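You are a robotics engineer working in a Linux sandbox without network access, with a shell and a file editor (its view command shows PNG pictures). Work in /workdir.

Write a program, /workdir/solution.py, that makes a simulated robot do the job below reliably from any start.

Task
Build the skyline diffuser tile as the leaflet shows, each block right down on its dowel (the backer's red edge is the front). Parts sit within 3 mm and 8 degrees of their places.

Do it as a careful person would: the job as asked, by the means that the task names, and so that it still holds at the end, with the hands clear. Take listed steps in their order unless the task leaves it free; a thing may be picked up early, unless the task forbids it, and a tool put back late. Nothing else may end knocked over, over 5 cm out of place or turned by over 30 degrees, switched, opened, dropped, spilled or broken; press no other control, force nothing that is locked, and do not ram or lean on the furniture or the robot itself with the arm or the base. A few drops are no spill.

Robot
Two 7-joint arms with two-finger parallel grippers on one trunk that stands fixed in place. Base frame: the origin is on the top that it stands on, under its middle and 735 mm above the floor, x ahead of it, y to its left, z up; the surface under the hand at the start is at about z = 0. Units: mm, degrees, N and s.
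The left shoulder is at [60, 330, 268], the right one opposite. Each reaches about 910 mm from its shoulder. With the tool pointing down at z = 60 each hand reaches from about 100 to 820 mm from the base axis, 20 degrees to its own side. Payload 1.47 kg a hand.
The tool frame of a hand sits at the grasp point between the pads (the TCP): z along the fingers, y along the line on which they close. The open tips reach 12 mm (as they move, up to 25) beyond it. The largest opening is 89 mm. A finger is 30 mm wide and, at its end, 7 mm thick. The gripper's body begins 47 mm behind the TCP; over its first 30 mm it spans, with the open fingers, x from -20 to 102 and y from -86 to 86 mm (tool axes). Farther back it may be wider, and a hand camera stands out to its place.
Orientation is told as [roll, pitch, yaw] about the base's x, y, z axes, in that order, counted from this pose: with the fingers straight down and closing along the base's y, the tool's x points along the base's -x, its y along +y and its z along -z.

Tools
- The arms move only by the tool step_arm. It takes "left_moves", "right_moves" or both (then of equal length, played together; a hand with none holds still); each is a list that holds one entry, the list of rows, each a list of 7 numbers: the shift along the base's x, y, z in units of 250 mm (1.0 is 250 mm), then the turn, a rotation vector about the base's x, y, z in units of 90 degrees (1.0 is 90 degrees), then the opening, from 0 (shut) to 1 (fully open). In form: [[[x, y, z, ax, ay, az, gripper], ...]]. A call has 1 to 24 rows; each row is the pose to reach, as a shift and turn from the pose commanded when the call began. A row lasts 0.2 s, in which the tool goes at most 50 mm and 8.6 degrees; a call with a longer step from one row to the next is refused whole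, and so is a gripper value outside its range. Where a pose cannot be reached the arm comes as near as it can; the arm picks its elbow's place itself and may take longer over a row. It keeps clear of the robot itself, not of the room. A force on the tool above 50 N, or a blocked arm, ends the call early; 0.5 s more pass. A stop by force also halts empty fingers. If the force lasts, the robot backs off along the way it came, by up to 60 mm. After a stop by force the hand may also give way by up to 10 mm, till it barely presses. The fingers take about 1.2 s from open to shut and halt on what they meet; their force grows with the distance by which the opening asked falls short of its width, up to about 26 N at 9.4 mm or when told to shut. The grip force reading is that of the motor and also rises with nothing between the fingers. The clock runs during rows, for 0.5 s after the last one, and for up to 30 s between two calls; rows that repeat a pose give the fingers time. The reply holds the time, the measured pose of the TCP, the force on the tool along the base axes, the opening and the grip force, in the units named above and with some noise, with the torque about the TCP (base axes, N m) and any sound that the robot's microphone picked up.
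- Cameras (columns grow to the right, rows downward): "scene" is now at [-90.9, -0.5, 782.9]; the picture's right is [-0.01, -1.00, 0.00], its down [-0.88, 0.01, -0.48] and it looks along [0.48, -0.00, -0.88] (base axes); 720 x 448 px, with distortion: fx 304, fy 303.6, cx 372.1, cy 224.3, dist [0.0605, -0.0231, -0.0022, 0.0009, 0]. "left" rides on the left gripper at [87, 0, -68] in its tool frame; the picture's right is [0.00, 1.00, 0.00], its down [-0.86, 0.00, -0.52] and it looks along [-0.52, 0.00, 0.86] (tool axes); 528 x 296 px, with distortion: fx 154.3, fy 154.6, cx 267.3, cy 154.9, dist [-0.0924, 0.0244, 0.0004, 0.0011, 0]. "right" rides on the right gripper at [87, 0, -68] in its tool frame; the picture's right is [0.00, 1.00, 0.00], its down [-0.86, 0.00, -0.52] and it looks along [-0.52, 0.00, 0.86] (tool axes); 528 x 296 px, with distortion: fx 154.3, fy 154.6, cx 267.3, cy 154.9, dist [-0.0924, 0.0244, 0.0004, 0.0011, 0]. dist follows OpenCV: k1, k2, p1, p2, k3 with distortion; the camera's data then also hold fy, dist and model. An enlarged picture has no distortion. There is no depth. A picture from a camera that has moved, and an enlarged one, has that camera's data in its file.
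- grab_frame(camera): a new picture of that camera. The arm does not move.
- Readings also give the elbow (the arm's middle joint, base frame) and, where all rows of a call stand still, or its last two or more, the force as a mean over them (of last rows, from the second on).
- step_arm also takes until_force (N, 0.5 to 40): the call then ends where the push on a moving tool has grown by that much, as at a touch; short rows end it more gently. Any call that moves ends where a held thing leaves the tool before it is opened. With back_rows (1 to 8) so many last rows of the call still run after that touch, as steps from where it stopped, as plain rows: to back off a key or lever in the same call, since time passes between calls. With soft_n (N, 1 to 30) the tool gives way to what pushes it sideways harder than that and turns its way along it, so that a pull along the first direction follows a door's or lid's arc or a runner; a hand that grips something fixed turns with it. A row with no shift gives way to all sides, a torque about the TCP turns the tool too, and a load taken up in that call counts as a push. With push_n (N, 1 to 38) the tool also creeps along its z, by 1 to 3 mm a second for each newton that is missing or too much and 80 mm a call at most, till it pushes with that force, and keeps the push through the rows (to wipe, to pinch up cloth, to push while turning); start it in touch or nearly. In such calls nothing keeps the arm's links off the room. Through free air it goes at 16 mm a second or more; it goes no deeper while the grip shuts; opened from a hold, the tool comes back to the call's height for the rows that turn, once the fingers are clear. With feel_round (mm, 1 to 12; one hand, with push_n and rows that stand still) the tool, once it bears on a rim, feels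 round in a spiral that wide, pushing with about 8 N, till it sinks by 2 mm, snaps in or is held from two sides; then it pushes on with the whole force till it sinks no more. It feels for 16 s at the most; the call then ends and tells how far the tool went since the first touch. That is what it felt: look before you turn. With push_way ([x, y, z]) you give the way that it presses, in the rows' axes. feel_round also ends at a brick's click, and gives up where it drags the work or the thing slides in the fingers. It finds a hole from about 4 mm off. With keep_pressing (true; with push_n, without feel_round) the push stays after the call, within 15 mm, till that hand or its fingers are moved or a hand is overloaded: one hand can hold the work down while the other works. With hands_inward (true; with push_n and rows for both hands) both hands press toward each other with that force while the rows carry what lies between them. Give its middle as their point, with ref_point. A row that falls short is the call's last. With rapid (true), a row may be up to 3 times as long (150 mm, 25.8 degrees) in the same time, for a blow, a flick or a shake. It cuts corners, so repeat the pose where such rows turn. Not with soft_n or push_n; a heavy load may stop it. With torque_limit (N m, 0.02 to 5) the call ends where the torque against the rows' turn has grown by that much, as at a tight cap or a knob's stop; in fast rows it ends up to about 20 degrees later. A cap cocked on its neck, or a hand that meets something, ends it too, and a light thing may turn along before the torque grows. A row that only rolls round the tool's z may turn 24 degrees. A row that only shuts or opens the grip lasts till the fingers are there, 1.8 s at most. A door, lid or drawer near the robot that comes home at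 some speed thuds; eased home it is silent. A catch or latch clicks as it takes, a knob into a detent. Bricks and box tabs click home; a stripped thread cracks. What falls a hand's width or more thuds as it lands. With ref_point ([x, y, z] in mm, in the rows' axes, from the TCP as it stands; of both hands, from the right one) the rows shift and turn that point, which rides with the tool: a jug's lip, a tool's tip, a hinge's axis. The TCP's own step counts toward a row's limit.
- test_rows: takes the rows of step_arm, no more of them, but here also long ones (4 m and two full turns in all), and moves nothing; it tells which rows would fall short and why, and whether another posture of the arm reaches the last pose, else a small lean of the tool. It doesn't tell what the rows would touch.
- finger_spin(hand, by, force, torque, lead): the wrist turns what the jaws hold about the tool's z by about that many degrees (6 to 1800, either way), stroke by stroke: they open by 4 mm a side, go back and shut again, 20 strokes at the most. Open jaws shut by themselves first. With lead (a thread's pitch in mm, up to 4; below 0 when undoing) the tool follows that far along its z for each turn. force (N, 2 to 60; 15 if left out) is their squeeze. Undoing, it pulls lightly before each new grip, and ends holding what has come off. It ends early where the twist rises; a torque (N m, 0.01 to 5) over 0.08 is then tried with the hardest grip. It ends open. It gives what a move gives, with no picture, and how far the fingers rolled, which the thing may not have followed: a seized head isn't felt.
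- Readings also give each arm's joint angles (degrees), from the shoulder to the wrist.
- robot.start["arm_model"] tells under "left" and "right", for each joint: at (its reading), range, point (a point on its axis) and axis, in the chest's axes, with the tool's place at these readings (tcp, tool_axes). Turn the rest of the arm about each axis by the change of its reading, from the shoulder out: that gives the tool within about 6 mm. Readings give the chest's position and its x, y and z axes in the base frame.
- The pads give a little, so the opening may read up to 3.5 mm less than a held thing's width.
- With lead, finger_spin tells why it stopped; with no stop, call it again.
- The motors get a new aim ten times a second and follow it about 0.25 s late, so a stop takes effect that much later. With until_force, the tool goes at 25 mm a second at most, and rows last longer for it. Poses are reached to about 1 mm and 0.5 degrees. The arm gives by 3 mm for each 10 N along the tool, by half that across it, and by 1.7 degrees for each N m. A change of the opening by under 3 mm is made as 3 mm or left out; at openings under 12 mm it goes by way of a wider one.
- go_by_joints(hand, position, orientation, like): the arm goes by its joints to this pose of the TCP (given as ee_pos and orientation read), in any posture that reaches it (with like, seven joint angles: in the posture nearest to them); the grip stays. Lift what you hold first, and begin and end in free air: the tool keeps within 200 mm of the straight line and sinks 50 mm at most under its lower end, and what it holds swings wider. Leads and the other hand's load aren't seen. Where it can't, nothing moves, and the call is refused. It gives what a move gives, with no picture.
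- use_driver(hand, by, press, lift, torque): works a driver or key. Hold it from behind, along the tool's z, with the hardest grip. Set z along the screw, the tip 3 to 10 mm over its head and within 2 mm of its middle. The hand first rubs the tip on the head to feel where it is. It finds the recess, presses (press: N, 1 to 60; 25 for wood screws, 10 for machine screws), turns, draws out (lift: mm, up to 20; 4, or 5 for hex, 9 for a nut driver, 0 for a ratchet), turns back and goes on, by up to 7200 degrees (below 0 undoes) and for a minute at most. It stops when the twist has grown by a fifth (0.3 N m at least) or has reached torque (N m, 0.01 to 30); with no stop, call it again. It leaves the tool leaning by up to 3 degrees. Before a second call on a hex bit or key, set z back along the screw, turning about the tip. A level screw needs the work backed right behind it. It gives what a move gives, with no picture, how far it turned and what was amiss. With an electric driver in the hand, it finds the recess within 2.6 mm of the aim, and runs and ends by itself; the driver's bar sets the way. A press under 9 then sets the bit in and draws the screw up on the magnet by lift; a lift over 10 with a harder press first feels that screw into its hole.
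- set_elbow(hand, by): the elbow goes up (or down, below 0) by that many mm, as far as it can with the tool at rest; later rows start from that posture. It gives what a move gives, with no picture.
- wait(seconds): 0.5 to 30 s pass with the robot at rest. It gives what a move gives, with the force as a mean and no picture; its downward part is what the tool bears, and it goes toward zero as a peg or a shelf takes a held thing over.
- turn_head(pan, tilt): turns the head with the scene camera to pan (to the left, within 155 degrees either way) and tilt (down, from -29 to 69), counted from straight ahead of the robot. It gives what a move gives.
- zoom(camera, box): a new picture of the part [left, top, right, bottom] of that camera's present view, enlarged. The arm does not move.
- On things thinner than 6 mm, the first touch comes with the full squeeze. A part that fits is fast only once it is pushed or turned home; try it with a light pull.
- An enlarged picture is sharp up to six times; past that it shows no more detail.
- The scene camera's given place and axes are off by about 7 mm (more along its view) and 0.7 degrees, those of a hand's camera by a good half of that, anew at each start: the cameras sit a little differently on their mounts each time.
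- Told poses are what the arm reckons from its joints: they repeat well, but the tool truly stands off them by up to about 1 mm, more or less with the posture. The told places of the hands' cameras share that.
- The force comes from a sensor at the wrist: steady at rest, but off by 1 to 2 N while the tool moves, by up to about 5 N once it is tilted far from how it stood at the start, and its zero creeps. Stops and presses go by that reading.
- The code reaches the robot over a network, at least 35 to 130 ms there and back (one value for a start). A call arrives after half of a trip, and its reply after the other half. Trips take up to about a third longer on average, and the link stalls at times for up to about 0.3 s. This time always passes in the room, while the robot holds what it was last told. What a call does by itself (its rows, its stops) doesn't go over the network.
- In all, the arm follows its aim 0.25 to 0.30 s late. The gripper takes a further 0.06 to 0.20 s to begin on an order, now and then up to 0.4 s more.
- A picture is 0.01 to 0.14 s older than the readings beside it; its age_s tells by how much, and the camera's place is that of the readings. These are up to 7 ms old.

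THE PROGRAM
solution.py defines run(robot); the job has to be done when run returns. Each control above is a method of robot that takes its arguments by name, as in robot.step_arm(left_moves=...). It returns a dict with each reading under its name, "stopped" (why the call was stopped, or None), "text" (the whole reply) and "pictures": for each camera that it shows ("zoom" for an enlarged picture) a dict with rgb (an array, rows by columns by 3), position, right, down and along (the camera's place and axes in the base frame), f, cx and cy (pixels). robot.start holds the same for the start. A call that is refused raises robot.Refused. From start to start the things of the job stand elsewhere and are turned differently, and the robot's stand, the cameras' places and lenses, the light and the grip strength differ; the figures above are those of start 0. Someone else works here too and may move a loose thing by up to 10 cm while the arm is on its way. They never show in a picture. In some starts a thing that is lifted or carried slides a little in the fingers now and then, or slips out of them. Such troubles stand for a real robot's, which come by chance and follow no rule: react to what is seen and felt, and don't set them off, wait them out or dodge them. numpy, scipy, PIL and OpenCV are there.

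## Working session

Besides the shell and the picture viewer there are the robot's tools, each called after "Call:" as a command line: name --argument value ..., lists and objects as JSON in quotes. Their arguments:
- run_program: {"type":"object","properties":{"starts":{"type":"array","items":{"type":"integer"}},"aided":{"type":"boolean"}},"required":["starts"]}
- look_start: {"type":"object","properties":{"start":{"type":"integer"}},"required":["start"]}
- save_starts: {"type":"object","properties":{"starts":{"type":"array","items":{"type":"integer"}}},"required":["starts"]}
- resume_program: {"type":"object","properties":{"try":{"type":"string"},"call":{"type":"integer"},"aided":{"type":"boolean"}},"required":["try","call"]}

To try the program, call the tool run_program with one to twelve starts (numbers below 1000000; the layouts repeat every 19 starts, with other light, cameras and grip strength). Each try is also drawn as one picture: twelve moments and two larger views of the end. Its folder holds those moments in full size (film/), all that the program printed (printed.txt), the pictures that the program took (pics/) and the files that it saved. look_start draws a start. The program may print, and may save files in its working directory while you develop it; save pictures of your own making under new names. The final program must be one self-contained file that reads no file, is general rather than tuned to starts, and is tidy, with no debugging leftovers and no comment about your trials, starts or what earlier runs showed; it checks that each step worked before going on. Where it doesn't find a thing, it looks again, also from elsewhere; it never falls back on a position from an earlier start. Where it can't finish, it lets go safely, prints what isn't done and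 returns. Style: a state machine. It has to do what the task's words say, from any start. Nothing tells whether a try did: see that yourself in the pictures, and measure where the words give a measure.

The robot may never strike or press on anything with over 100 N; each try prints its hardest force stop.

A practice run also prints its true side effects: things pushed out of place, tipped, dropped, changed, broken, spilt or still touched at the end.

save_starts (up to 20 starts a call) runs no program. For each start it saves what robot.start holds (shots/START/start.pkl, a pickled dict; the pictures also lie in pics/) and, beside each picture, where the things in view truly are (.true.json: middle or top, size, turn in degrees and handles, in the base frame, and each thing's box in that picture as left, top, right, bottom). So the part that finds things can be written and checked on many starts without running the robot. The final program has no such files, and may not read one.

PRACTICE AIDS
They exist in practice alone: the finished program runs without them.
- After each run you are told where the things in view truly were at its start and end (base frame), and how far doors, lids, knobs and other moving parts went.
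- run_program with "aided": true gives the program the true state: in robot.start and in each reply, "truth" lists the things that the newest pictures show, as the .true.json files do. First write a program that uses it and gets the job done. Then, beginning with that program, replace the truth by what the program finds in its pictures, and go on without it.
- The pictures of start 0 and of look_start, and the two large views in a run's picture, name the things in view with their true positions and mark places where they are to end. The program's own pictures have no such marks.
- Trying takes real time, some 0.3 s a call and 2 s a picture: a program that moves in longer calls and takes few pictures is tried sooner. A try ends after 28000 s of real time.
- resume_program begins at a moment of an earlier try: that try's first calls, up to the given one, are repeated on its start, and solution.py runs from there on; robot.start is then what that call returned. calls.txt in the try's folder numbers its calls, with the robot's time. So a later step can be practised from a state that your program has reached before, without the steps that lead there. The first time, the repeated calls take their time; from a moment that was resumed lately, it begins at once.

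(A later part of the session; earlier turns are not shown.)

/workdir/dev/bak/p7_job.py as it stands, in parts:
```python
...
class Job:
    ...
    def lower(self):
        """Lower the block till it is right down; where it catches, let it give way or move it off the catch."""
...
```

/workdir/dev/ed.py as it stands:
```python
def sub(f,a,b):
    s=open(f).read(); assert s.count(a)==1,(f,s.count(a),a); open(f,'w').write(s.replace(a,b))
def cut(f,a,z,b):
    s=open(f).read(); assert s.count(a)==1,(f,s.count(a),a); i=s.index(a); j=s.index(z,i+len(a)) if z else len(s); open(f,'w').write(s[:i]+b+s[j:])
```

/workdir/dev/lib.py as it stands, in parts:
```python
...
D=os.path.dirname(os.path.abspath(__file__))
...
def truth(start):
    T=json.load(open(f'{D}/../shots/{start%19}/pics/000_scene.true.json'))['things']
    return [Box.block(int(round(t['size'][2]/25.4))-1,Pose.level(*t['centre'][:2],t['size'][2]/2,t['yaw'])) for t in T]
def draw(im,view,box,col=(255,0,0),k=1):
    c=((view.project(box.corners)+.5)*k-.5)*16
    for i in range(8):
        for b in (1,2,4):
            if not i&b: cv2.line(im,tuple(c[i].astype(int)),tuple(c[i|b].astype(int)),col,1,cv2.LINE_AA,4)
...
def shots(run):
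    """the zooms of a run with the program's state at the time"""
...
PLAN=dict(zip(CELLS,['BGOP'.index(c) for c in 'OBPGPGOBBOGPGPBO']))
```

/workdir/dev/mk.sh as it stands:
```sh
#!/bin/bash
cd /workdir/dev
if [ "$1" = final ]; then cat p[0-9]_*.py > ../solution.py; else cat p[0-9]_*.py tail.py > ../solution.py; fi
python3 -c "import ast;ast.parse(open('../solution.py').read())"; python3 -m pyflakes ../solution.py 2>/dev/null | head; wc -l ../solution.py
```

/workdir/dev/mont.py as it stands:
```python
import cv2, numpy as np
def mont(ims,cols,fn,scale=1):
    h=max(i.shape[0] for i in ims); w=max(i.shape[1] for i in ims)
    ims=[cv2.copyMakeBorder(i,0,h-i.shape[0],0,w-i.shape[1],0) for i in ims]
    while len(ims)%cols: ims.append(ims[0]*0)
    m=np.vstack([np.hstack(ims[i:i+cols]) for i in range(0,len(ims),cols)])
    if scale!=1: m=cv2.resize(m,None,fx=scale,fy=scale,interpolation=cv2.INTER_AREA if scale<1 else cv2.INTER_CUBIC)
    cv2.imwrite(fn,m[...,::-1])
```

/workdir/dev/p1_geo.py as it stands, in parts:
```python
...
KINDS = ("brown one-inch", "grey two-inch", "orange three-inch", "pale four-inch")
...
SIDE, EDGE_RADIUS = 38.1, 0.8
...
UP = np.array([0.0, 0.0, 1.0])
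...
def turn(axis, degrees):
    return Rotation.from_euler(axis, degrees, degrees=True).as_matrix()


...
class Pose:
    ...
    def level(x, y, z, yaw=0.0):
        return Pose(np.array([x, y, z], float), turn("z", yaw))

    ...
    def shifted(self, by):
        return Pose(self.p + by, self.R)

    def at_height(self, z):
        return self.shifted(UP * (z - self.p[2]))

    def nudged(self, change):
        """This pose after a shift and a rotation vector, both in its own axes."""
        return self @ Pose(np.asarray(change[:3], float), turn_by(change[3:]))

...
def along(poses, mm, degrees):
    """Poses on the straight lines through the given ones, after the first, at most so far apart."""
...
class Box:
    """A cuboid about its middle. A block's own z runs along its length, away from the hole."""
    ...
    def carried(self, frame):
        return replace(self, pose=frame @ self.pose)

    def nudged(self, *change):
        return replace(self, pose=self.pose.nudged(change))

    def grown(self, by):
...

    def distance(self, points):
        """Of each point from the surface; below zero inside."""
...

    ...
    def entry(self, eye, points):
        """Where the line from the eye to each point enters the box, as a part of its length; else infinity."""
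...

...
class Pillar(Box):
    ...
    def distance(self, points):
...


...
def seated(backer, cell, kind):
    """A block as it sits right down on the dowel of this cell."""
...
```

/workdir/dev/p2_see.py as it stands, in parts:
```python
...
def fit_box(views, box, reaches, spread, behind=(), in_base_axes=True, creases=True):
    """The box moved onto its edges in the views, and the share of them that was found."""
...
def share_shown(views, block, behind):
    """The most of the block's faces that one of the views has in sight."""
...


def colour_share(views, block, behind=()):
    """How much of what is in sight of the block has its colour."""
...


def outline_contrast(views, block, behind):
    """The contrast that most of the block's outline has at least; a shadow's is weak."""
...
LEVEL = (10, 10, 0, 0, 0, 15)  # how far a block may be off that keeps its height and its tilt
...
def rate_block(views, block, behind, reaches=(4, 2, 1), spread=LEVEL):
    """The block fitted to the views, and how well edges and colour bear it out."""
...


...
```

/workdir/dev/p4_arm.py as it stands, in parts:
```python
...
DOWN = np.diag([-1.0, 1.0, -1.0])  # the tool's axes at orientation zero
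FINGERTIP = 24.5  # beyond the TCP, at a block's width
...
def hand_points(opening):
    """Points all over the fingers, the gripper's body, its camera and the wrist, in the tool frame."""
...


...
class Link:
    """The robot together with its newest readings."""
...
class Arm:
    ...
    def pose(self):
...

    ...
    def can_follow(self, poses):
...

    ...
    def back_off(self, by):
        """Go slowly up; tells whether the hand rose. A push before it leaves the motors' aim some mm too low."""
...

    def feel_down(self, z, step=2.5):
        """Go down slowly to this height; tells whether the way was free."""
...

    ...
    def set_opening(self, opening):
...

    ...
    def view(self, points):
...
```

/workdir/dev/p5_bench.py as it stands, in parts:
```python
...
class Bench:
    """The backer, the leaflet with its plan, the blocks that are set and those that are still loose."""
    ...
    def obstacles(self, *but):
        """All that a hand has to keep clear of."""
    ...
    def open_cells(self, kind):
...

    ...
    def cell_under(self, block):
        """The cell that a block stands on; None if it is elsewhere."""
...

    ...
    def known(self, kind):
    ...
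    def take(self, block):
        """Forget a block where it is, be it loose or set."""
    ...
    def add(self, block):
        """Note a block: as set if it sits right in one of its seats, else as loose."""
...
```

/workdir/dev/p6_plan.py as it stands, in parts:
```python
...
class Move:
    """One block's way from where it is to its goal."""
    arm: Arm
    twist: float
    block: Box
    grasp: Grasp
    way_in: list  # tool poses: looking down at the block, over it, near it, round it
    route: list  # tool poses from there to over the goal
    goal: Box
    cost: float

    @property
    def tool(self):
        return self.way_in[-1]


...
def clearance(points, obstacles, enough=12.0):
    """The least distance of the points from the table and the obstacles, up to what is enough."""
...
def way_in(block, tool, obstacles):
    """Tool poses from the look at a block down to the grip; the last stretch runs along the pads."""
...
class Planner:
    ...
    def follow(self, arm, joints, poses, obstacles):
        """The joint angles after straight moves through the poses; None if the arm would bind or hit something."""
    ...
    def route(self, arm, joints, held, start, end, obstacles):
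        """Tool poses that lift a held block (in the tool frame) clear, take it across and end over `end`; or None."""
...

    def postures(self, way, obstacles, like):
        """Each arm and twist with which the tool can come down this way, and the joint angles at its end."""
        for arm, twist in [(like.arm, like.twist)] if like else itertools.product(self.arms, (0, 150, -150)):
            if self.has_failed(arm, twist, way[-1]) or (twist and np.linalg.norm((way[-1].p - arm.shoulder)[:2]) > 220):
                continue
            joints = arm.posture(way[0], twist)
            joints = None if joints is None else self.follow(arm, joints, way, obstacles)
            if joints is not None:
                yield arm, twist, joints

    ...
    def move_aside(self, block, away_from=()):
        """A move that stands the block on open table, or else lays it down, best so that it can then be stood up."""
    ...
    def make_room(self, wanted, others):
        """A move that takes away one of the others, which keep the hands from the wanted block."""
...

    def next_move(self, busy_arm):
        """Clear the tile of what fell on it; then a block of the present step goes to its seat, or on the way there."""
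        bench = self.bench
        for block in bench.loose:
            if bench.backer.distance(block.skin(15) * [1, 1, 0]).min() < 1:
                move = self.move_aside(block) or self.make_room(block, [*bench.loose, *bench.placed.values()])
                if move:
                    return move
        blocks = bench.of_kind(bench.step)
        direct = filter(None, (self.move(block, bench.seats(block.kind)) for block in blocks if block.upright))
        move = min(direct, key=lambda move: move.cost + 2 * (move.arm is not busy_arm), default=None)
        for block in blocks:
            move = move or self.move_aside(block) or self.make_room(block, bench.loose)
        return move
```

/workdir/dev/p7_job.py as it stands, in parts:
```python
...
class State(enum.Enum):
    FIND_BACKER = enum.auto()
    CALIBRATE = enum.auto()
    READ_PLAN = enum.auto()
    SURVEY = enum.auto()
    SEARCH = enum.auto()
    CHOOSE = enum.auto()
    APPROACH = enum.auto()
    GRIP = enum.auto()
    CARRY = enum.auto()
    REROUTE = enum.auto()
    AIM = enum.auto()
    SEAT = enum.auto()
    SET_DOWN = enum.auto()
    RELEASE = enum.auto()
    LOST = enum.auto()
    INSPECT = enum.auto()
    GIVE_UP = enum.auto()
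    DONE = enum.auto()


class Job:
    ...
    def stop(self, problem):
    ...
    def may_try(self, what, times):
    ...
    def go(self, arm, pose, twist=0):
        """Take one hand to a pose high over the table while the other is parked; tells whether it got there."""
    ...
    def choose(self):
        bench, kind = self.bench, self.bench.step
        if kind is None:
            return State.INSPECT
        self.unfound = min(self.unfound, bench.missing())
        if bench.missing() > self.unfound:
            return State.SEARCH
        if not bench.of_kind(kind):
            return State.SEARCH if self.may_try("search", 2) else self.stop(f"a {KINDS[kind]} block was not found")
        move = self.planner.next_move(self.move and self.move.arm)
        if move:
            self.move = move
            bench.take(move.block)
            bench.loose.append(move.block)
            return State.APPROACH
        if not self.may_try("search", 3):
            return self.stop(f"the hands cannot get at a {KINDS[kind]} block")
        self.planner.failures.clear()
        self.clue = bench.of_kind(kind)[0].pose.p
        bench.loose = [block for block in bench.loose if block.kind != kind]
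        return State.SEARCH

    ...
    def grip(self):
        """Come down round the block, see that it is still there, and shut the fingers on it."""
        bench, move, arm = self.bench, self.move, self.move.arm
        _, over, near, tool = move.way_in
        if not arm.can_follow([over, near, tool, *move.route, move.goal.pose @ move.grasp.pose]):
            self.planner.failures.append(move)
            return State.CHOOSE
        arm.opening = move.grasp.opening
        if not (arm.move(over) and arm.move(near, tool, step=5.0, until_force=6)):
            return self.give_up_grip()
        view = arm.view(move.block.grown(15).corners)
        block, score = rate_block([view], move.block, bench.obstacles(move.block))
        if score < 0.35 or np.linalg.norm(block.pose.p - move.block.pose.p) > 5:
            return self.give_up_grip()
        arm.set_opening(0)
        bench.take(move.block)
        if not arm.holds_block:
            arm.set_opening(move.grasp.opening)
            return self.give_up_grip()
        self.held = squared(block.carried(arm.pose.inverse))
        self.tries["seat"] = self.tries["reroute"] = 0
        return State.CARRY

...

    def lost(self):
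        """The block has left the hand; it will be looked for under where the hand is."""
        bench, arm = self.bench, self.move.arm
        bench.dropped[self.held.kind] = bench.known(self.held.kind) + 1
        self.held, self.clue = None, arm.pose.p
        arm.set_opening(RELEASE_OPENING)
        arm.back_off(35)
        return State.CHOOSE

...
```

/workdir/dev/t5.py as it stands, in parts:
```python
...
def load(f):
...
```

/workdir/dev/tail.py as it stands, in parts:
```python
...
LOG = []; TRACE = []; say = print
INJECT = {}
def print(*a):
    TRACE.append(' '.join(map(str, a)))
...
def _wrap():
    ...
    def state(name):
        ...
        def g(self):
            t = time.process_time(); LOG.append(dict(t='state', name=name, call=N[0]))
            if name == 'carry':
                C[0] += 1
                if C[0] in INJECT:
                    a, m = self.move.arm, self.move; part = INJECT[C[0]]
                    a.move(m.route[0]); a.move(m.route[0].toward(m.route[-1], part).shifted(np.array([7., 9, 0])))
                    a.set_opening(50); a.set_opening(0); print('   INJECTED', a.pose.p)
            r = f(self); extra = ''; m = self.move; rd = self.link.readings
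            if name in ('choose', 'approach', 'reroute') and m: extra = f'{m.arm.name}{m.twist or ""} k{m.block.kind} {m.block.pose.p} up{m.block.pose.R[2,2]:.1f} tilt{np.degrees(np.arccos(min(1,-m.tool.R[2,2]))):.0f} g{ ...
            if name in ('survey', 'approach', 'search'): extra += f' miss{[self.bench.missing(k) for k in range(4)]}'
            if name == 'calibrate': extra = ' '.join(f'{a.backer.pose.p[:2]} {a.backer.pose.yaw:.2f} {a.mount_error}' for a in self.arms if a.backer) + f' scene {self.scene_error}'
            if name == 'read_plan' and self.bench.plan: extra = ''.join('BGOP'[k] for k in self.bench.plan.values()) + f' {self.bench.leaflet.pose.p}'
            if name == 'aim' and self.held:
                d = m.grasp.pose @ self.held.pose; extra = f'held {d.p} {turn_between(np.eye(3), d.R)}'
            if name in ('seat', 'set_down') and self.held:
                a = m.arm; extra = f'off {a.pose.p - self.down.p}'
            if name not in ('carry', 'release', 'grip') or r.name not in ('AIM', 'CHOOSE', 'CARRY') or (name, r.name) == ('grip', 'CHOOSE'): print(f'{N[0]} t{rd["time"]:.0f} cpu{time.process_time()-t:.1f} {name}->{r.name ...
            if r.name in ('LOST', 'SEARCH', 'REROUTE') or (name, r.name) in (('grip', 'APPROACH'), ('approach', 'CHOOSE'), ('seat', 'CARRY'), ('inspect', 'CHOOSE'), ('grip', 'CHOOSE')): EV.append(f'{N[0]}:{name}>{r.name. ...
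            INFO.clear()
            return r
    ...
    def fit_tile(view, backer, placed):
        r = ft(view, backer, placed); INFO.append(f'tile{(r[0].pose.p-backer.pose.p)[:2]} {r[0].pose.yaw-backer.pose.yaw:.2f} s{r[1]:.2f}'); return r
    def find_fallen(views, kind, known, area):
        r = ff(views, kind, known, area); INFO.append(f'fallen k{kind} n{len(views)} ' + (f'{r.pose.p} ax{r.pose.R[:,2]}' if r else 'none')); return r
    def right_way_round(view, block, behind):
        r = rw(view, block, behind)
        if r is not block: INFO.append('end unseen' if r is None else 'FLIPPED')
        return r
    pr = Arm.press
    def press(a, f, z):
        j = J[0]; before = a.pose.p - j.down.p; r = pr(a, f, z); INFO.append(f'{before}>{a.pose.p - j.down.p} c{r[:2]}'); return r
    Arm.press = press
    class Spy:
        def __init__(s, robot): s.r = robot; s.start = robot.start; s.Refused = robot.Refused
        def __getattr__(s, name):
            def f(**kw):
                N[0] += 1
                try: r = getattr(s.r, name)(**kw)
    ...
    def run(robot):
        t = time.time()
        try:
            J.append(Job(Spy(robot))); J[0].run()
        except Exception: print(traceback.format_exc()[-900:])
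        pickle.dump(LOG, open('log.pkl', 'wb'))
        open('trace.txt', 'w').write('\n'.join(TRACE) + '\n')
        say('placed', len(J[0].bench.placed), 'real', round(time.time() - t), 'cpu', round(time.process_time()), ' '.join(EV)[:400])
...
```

```bash
cd /workdir/dev; cat > v13.py <<'E'
from lib import *
import sys
class R: pass
ims=[]
for run in sys.argv[1:]:
    st=int(run.split('start')[1]); 
    r=R(); r.start=pickle.load(open(f'../shots/{st%19}/start.pkl','rb')); link=Link(r); arms=[Arm(link,'left'),Arm(link,'right')]
    for s in shots(run):
        if s.state!='grip': continue
        b=Bench(arms); b.backer,b.leaflet,b.plan,b.loose=s.backer,s.leaflet,PLAN,list(s.loose); b.placed={c:seated(b.backer,c,PLAN[c]) for c in s.placed}
        t=min(b.loose,key=lambda x:x.distance(s.tool@[0,0,12])); v=s.view(); beh=b.obstacles(t)
        x,sc=rate_block([v],t,beh); d=np.linalg.norm(x.pose.p-t.pose.p)
        if sc<0.55 or d>3:
            _,sup=fit_box([v],t,(4,2,1),LEVEL,beh)
            print(run,s.call,'k',t.kind,'up',t.upright,'score',round(sc,2),'d',round(d,1),'sup',round(sup,2),'col',round(colour_share([v],x,beh),2),'shown',round(share_shown([v],x,beh),2),'con',round(outline_contrast([v],x,beh),3))
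            im=s.pic['rgb'].copy(); draw(im,v,t,(0,255,0)); draw(im,v,x); ims.append(cv2.resize(im,(330,270)))
ims=ims[:12]+[np.zeros_like(ims[0])]*(-len(ims[:12])%4)
cv2.imwrite('/tmp/a.png',np.vstack([np.hstack(ims[i:i+4]) for i in range(0,len(ims),4)])[...,::-1])
E
cd ../runs; R=$(ls -d 018_* 017_* ); cd ../dev; python3 v13.py $R
```

```text
017_start11 179 k 0 up True score 0.94 d 4.6 sup 0.94 col 0.83 shown 1.0 con 0.264
017_start11 556 k 3 up False score 0.12 d 0.7 sup 0.65 col 0.0 shown 1.0 con 0.058
017_start3 401 k 2 up False score 0.34 d 1.0 sup 0.53 col 1.0 shown 1.0 con 0.0
017_start5 233 k 1 up False score 0.49 d 1.0 sup 0.69 col 0.5 shown 1.0 con 0.132
017_start8 264 k 2 up True score 0.46 d 0.5 sup 0.65 col 0.5 shown 1.0 con 0.623
017_start8 412 k 3 up False score 0.17 d 0.5 sup 0.86 col 0.0 shown 1.0 con 0.335
018_start114 441 k 3 up False score 0.12 d 1.6 sup 0.67 col 0.0 shown 1.0 con 0.069
018_start114 449 k 3 up False score 1.0 d 4.2 sup 1.0 col 0.89 shown 1.0 con 0.232
018_start115 160 k 1 up True score 0.06 d 1.0 sup 0.22 col 0.17 shown 1.0 con 0.017
018_start118 140 k 1 up True score 0.05 d 0.4 sup 0.2 col 0.17 shown 1.0 con 0.016
018_start118 172 k 1 up True score 0.88 d 3.4 sup 0.88 col 1.0 shown 1.0 con 0.251
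018_start121 53 k 0 up True score 0.03 d 0.2 sup 0.2 col 0.0 shown 1.0 con 0.014
018_start122 98 k 0 up True score 0.05 d 4.0 sup 0.35 col 0.0 shown 1.0 con 0.009
018_start125 90 k 0 up True score 0.03 d 1.0 sup 0.18 col 0.0 shown 1.0 con 0.012
```

View /tmp/a.png

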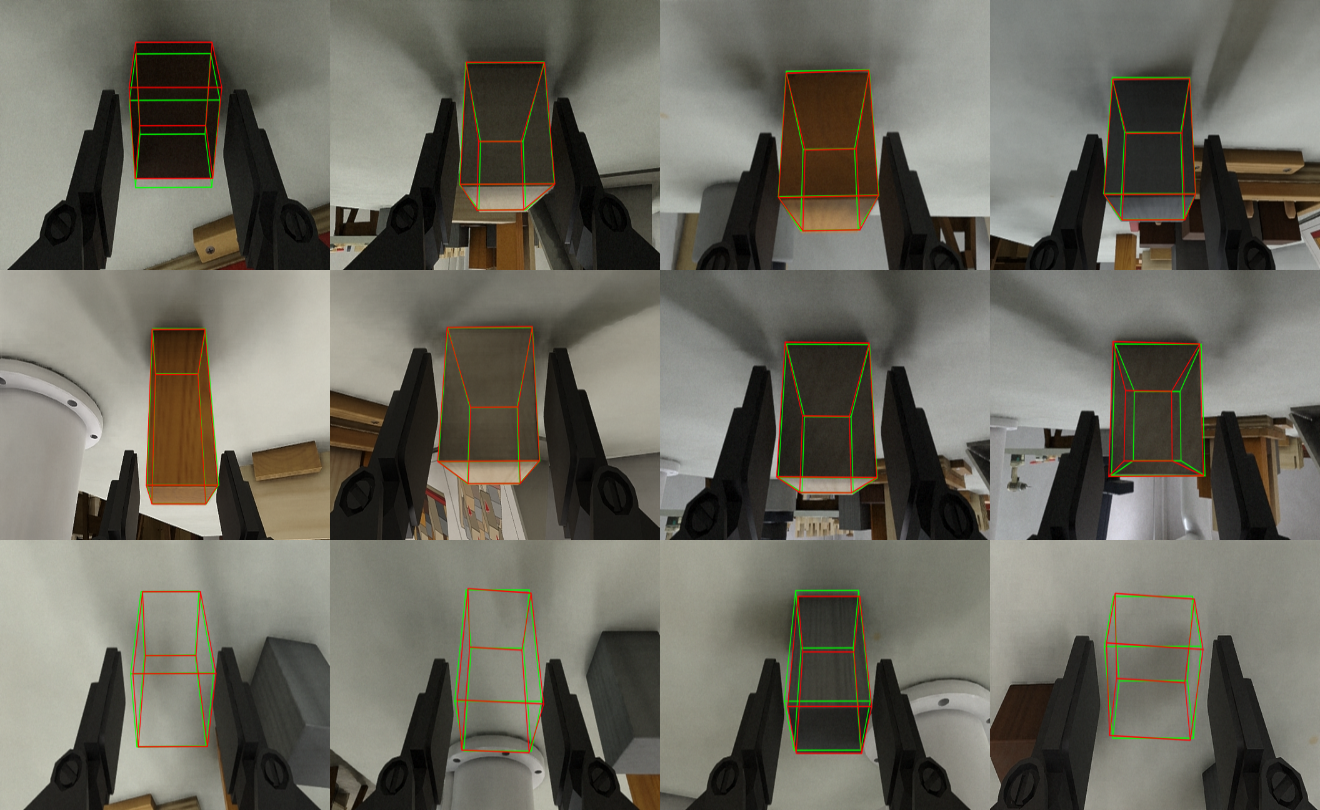

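```bash
cd /workdir/dev; python3 - <<'E'
from ed import *
sub('p7_job.py','''        block, score = rate_block([view], move.block, bench.obstacles(move.block))
        if score < 0.35 or np''','''        block, support = fit_box([view], move.block, (4, 2, 1), LEVEL, bench.obstacles(move.block))
        if support < 0.42 or np''')
sub('p6_plan.py','''    def next_move(self, busy_arm):
        """Clear the tile of what fell on it; then a block of the present step goes to its seat, or on the way there."""
        bench = self.bench
        for block in bench.loose:
            if bench.backer.distance(block.skin(15) * [1, 1, 0]).min() < 1:
                move = self.move_aside(block) or self.make_room(block, [*bench.loose, *bench.placed.values()])
                if move:
                    return move
''','''    def drag(self, block):
        """A move without a grasp: the shut fingers bear on the block and draw it to where there is more room."""
        obstacles, skin = self.bench.obstacles(block), block.grown(-5).skin(15)
        touch = block.pose.p + 200 * UP * (1 - block.entry(block.pose.p + 200 * UP, block.pose.p))
        options = []
        for heading in range(0, 360, 10):
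            for length in range(20, 181, 20):
                shift = length * turn("z", heading)[:, 0]
                room = min(box.distance(skin + shift).min() for box in obstacles)
                if room < 0:
                    break
                options += [(min(room, 80) - length / 8, shift)] if length > 40 else []
        for _, shift in sorted(options, key=lambda option: -option[0])[:30:3]:
            for lean, yaw in itertools.product((0, 20, -20), range(0, 360, 15)):
                axes = turn("z", yaw) @ turn("y", lean) @ DOWN
                way = way_in(block, Pose(touch - FINGERTIP * axes[:, 2], axes), obstacles)
                end = way[-1].shifted(shift)
                if all(clearance(pose @ hand_points(0), obstacles) > 4 for pose in along([end, *way[::-1]], 25, 15)):
                    for arm, twist, joints in self.postures(way, obstacles):
                        if self.follow(arm, joints, [way[-1], end], obstacles) is not None:
                            return Move(arm, twist, block, None, way, [end], block.carried(Pose.level(*shift)), 0)

    def next_move(self, busy_arm):
        """Clear away what fell on or by the tile; then a block of the present step goes to its seat, or toward it."""
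        bench = self.bench
        for block in bench.loose:
            gap = bench.backer.distance(block.skin(15) * [1, 1, 0]).min()
            if gap < (1 if block.upright else 70):
                move = (self.move_aside(block) or self.make_room(block, bench.loose) or self.drag(block)
                        or gap < 1 and self.make_room(block, bench.placed.values()))
                if move:
                    return move
''')
sub('p6_plan.py','''            move = move or self.move_aside(block) or self.make_room(block, bench.loose)
        return move''','''            move = move or self.move_aside(block) or self.make_room(block, bench.loose)
        return move or next(filter(None, map(self.drag, blocks)), None)''')
sub('p6_plan.py','def postures(self, way, obstacles, like):','def postures(self, way, obstacles, like=None):')
sub('p6_plan.py','''    grasp: Grasp
    way_in''','''    grasp: Grasp  # None if the block is dragged
    way_in''')
sub('p7_job.py','''            bench.loose.append(move.block)
            return State.APPROACH
''','''            bench.loose.append(move.block)
            return State.APPROACH if move.grasp else State.DRAG
''')
sub('p7_job.py','''    LOST = enum.auto()
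''','''    DRAG = enum.auto()
    LOST = enum.auto()
''')
sub('p7_job.py','''    def lost(self):
        """The block has left the hand; it will be looked for under where the hand is."""
        bench, arm = self.bench, self.move.arm
        bench.dropped[self.held.kind] = bench.known(self.held.kind) + 1
''','''    def drag(self):
        """Touch the block from above with shut fingers and draw it along under a light push."""
        move, arm = self.move, self.move.arm
        (look, over, near, tool), end = move.way_in, move.route[-1]
        self.planner.failures.append(move)
        if not (self.go(arm, look, move.twist) and arm.can_follow([over, near, tool, end])):
            return State.CHOOSE
        if not self.may_try("drag", 8):
            return self.stop(f"a {KINDS[move.block.kind]} block cannot be drawn clear")
        arm.set_opening(0)
        if arm.move(over) and not arm.feel_down(tool.p[2] - 8) and arm.pose.p[2] < tool.p[2] + 12:
            z = arm.pose.p[2] - 2
            arm.move(tool.at_height(z), end.at_height(z), step=10.0, until_force=20)
        arm.back_off(20)
        self.bench.take(move.block)
        return State.LOST

    def lost(self):
        """The block has left the hand; it will be looked for under where the hand is."""
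        bench, arm, kind = self.bench, self.move.arm, self.move.block.kind
        bench.dropped[kind] = bench.known(kind) + 1
''')
sub('tail.py','g{m.grasp.cost:.1f}','g{m.grasp.cost if m.grasp else -1:.1f}')
E
./mk.sh; grep -n -e LOST -e SEARCH -e 'search->' ../runs/017_start3/trace.txt | cut -c1-200; cat t12.py
```

```text
1911 ../solution.py
12:61 t98 cpu0.0 carry->LOST  
14:63 t101 cpu0.0 choose->SEARCH left k0 [291.9 166.6  12.7] up1.0 tilt0 g1.2 c3.4 -> (3, 2) 
15:76 t128 cpu4.5 search->CHOOSE  miss[0, 0, 0, 0] ['fallen k0 n4 [292.1  29.3  36. ] ax[ 0.7 -0.3  0.6]']
47:207 t366 cpu0.0 carry->LOST  
49:209 t370 cpu0.0 choose->SEARCH right-150 k1 [ 102.7 -158.6   25.4] up1.0 tilt0 g0.0 c11.8 -> (2, 2) 
50:232 t423 cpu12.9 search->CHOOSE  miss[0, 0, 0, 0] ['fallen k1 n4 none', 'fallen k1 n4 [ 332.9 -180.8   19.1] ax[-1. -0.  0.]', 'FLIPPED']
82:354 t678 cpu0.0 carry->LOST  
84:356 t682 cpu0.0 choose->SEARCH right k2 [ 248.  -311.    38.1] up1.0 tilt15 g0.2 c9.8 -> (1, 2) 
85:379 t737 cpu13.6 search->CHOOSE  miss[0, 0, 0, 0] ['fallen k2 n4 none', 'fallen k2 n4 [ 356.8 -174.9   19.1] ax[ 1.  -0.1  0. ]']
109:468 t920 cpu0.0 carry->LOST  
117:490 t965 cpu0.0 choose->SEARCH left k3 [551.4 219.   50.8] up1.0 tilt0 g0.0 c4.4 -> (0, 2) 
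118:504 t1001 cpu12.5 search->CHOOSE  miss[0, 0, 0, 0] ['fallen k3 n2 none', 'fallen k3 n4 [482.3  20.9  22.6] ax[-0.3 -0.9 -0. ]', 'FLIPPED']
123:520 t1029 cpu0.8 choose->SEARCH left k3 [589.5 228.8  50.8] up1.0 tilt0 g0.0 c6.8 -> (0, 2) 
124:531 t1061 cpu8.0 search->CHOOSE  miss[0, 0, 0, 0] ['fallen k3 n4 [482.3  21.   23.2] ax[0.3 0.9 0. ]']
125:531 t1061 cpu0.8 choose->SEARCH left k3 [589.5 228.8  50.8] up1.0 tilt0 g0.0 c6.8 -> (0, 2) 
126:541 t1089 cpu7.5 search->CHOOSE  miss[0, 0, 0, 0] ['fallen k3 n4 [482.3  20.8  23.2] ax[0.3 0.9 0. ]']
127:541 t1089 cpu0.8 choose->SEARCH left k3 [589.5 228.8  50.8] up1.0 tilt0 g0.0 c6.8 -> (0, 2) 
128:551 t1115 cpu7.2 search->CHOOSE  miss[0, 0, 0, 0] ['fallen k3 n4 [482.2  20.9  23.4] ax[-0.3 -0.9 -0. ]', 'FLIPPED']
from lib import *
class R: pass
import sys
for seed in range(int(sys.argv[1]),int(sys.argv[2])):
    rng=np.random.default_rng(seed); lay=seed%19
    r=R(); r.start=pickle.load(open(f'../shots/{lay}/start.pkl','rb')); link=Link(r); arms=[Arm(link,'left'),Arm(link,'right')]
    T=truth(lay); C=np.mean([t.pose.p for t in T],0); b=Bench(arms); P=Planner(b,arms)
    bx,by={9:(239,11),10:(339,-89)}.get(lay,(339,11))
    b.backer=backer_at(bx,by,-6.5); b.leaflet=leaflet_at(bx+170,by-40,-4,30); b.plan=PLAN; b.loose=list(T)
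    k=seed%4; n=4*k+rng.integers(0,4)
    order=sorted(T,key=lambda t:(t.kind,rng.random()))
    for t in order[:n]: b.loose.remove(t); c=b.open_cells(t.kind)[0]; b.placed[c]=seated(b.backer,c,t.kind)
    t=order[n]; b.loose.remove(t)
    for _ in range(999):
        p=t.pose.p[:2]+(b.backer.pose.p[:2]-t.pose.p[:2])*rng.random()+rng.normal(size=2)*60
        ud=k<2 and rng.random()<.3
        f=Box.block(k,Pose.level(*p,LENGTHS[k]/2 if ud else SIDE/2,rng.random()*360).nudged([0,0,0,0,180 if ud else 90,0]))
        if min(o.distance(f.skin(8)).min() for o in b.fixed+b.loose)>.5 and b.backer.distance(f.skin(8)).min()>3: break
    if len(sys.argv)>3: print(f.kind,f.pose.p,f.pose.R[:,2],[(x.kind,*x.pose.p[:2].round().tolist()) for x in b.loose],flush=True)
    b.loose.append(f); out=[]; t0=time.time(); m=None
    while b.step==k and len(out)<12:
        m=P.next_move(m and m.arm)
        if not m: out.append('FAIL'); break
        b.take(m.block); c=b.cell_under(m.goal); b.add(m.goal)
        if len(sys.argv)>3: print("  ",round(time.time()-t0),m.block.kind,m.block.pose.p,m.goal.pose.p,round(m.cost),flush=True)
        if not c: out.append(f'{m.arm.name[0]}{m.twist or ""}k{m.block.kind} {m.block.pose.R[2,2]:.0f}>{m.goal.pose.R[2,2]:.0f} c{m.cost:.0f}')
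    print(seed,lay,'k',k,n,f.pose.p[:2].round(),round(time.time()-t0),out,flush=True)
```

```bash
cd /workdir/dev; cat > t13.py <<'E'
from lib import *
class R: pass
import sys
# blocks lying right beside a nearly full tile
for seed in range(int(sys.argv[1]),int(sys.argv[2])):
    rng=np.random.default_rng(seed); lay=seed%19
    r=R(); r.start=pickle.load(open(f'../shots/{lay}/start.pkl','rb')); link=Link(r); arms=[Arm(link,'left'),Arm(link,'right')]
    run=f'018_start{114+lay}' if lay<12 else None
    if not run: continue
    s=[s for s in shots(run) if s.state=='survey'][0]
    T=truth(lay); b=Bench(arms); P=Planner(b,arms); b.backer,b.leaflet,b.plan,b.loose=s.backer,s.leaflet,PLAN,list(T)
    k=2+seed%2; n=4*k+rng.integers(1,4)
    order=sorted(T,key=lambda t:(t.kind,rng.random()))
    for t in order[:n]: b.loose.remove(t); c=b.open_cells(t.kind)[0]; b.placed[c]=seated(b.backer,c,t.kind)
    t=order[n]; b.loose.remove(t)
    for _ in range(9999):
        p=b.backer.pose.p[:2]+rng.uniform(-160,160,2)
        f=Box.block(k,Pose.level(*p,SIDE/2,rng.random()*360).nudged([0,0,0,0,90,0]))
        if min(o.distance(f.skin(8)).min() for o in b.fixed+b.loose)>.5 and 3<b.backer.distance(f.skin(8)).min()<25: break
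    b.loose.append(f); out=[]; t0=time.time(); m=None
    while b.step==k and len(out)<12:
        m=P.next_move(m and m.arm)
        if not m: out.append('FAIL'); break
        b.take(m.block); c=b.cell_under(m.goal); b.add(m.goal)
        if not m.grasp: out.append(f'DRAG{(m.goal.pose.p-m.block.pose.p)[:2].round()}'); P.failures.append(m)
        elif not c: out.append(f'{m.arm.name[0]}{m.twist or ""}k{m.block.kind} {m.block.pose.R[2,2]:.0f}>{m.goal.pose.R[2,2]:.0f}')
    print(seed,lay,'k',k,n,(f.pose.p-b.backer.pose.p)[:2].round(),f.pose.R[:2,2].round(1),round(time.time()-t0),out,flush=True)
E
(timeout 550 python3 t13.py 0 19 > /tmp/o1 2>&1 &); timeout 550 python3 t13.py 19 50 > /tmp/o2 2>&1; sleep 5; cat /tmp/o1 /tmp/o2
```

```text
0 0 k 2 11 [-151. -120.] [-0.5 -0.9] 3 ['lk2 0>0', 'lk2 0>1']
1 1 k 3 14 [ 98. 148.] [0.6 0.8] 2 ['lk3 0>1']
2 2 k 2 11 [-127.  -95.] [ 0.7 -0.7] 1 ['rk2 0>1']
3 3 k 3 15 [112. 149.] [-0.3 -1. ] 4 ['lk3 0>0', 'lk3 0>1']
4 4 k 2 11 [ 66. 142.] [-0.5 -0.9] 4 ['lk2 0>0', 'lk2 0>1']
5 5 k 3 15 [-139.   57.] [ 0.7 -0.7] 5 ['lk3 0>0', 'rk3 0>1']
6 6 k 2 10 [-26. 124.] [-1.   0.3] 2 ['rk2 0>0', 'rk2 0>1']
7 7 k 3 15 [-156.  -98.] [-0.4 -0.9] 1 ['lk3 0>0', 'lk3 0>1']
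8 8 k 2 11 [-131.   36.] [-1.   0.3] 1 ['lk2 0>1']
9 9 k 3 14 [138.  84.] [-0.4  0.9] 1 ['rk3 0>1']
10 10 k 2 11 [-138.  101.] [ 0.7 -0.7] 8 ['rk2 0>0', 'rk2 0>1']
11 11 k 3 13 [-133.  127.] [-0.9  0.4] 1 ['rk3 0>0', 'rk3 0>1']
19 0 k 3 14 [-12. 145.] [-0.7  0.7] 1 ['rk3 0>1']
20 1 k 2 11 [-158.  -54.] [0.8 0.5] 2 ['lk2 0>1']
21 2 k 3 13 [-160.  -77.] [-1.   0.2] 2 ['lk3 0>0', 'lk3 0>1']
22 3 k 2 11 [-143.   77.] [ 0.8 -0.6] 6 ['lk2 0>0', 'rk2 0>1']
23 4 k 3 13 [-154.   49.] [-1.  -0.3] 3 ['lk3 0>0', 'lk3 0>1']
24 5 k 2 10 [ -41. -143.] [-0.2 -1. ] 1 ['lk2 0>1']
25 6 k 3 14 [-133.  140.] [-1.   0.2] 4 ['rk3 0>0', 'rk3 0>1']
26 7 k 2 11 [-139.   40.] [-0.4 -0.9] 0 ['lk2 0>1']
27 8 k 3 13 [ 47. 126.] [1.  0.2] 1 ['lk3 0>1']
28 9 k 2 10 [ -8. 139.] [-1.  -0.2] 7 ['lk2 0>0', 'lk2 0>1']
29 10 k 3 15 [  74. -145.] [-0.9 -0.4] 3 ['rk3 0>0', 'rk3 0>1']
30 11 k 2 9 [-122.   45.] [0.1 1. ] 9 ['lk2 0>0', 'rk2 0>1']
38 0 k 2 9 [-138.  -85.] [0.4 0.9] 3 ['lk2 0>1']
39 1 k 3 15 [113. -71.] [-0.  1.] 5 ['rk3 0>0', 'rk3 0>1']
40 2 k 2 10 [-143.   -6.] [-0.8  0.6] 3 ['lk2 0>0', 'rk2 0>1']
41 3 k 3 14 [-108.  121.] [0.6 0.8] 1 ['lk3 0>1']
42 4 k 2 9 [ -11. -146.] [0.6 0.8] 15 ['lk2 0>1']
43 5 k 3 14 [ -5. 142.] [-0.8 -0.6] 7 ['lk3 0>0', 'lk3 0>1']
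44 6 k 2 11 [-92. 155.] [-0.6 -0.8] 6 ['rk2 0>0', 'lk2 0>1']
45 7 k 3 15 [-142. -122.] [-0.3 -1. ] 1 ['lk3 0>1']
46 8 k 2 10 [  71. -146.] [-0.1  1. ] 5 ['rk2 0>0', 'rk2 0>1']
47 9 k 3 13 [  35. -140.] [-0.9 -0.3] 1 ['lk3 0>0', 'lk3 0>1']
48 10 k 2 9 [ 123. -111.] [-0.  1.] 4 ['rk2 0>0', 'rk2 0>1']
49 11 k 3 13 [-128.  109.] [-0.9 -0.5] 1 ['lk3 0>1']
```

```bash
cd /workdir/dev; cat > t14.py <<'E'
from lib import *
import sys
class R: pass
run,call=sys.argv[1],int(sys.argv[2]); st=int(run.split('start')[1])
s=[s for s in shots(run) if s.call>=call][0]
r=R(); r.start=pickle.load(open(f'../shots/{st%19}/start.pkl','rb')); link=Link(r); arms=[Arm(link,'left'),Arm(link,'right')]
b=Bench(arms); b.backer,b.leaflet,b.plan,b.loose=s.backer,s.leaflet,PLAN,list(s.loose); b.placed={c:seated(b.backer,c,PLAN[c]) for c in s.placed}
P=Planner(b,arms); print([(x.kind,x.pose.p,x.pose.R[:,2]) for x in b.loose],len(b.placed))
for _ in range(4):
    t=time.time(); m=P.next_move(None)
    if not m: print('none'); break
    print(round(time.time()-t,1),m.arm.name,m.twist,m.grasp is None,m.block.pose.p,m.goal.pose.p,m.tool.R[:,2],m.tool.yaw); b.take(m.block); b.add(m.goal)
    if b.step is None: break
E
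python3 t14.py 017_start3 505
python3 - <<'E'
from ed import *
sub('tail.py','INJECT = {}\n','''INJECT = {}; STRESS = True; FORCE_DRAG = True
''')
sub('tail.py','''    pr = Arm.press
''','''    nm = Planner.next_move; D = [0]
    def next_move(P, busy):
        fallen = [b for b in P.bench.loose if not b.upright]
        n = sum(k <= C[0] for k in INJECT)
        if FORCE_DRAG and fallen and D[0] < n:
            D[0] = n; m = P.drag(fallen[0])
            if m: return m
        return nm(P, busy)
    Planner.next_move = next_move
    pr = Arm.press
''')
sub('tail.py','''        t = time.time()
        try:
''','''        t = time.time()
        if STRESS:
            rng = np.random.default_rng(int(abs(robot.start['pictures']['scene']['position'][0] * 1000)))
            for k in (rng.integers(1, 5), rng.integers(8, 12), rng.integers(14, 18), rng.integers(20, 24)): INJECT[int(k)] = rng.uniform(.55, 1.0)
        try:
''')
sub('tail.py',"('LOST', 'SEARCH', 'REROUTE')","('LOST', 'REROUTE', 'DRAG')")
sub('tail.py',"EV.append(f'{N[0]}:{name}>{r.name.lower()}')","EV.append(f'{N[0]}:{name[:3]}>{r.name.lower()[:3]}')")
E
./mk.sh
```

```text
[(3, array([482.35,  20.89,  22.63]), array([0.35, 0.94, 0.  ])), (3, array([589.59, 228.92,  50.8 ]), array([0., 0., 1.]))] 14
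0.9 left 0 True [482.35  20.89  22.63] [482.35 200.89  22.63] [ 0.  0. -1.] -135.0
0.8 left 0 False [482.35 200.89  22.63] [470.   235.22  19.05] [-0.2   0.08 -0.98] 69.56432553733345
0.3 left 0 False [589.59 228.92  50.8 ] [394.79 -16.07  62.8 ] [ 0.  0. -1.] 108.34330162143407
0.3 left 0 False [470.   235.22  19.05] [470.   335.22  50.8 ] [ 0.   -0.71 -0.71] -90.00000000000003
1923 ../solution.py
```

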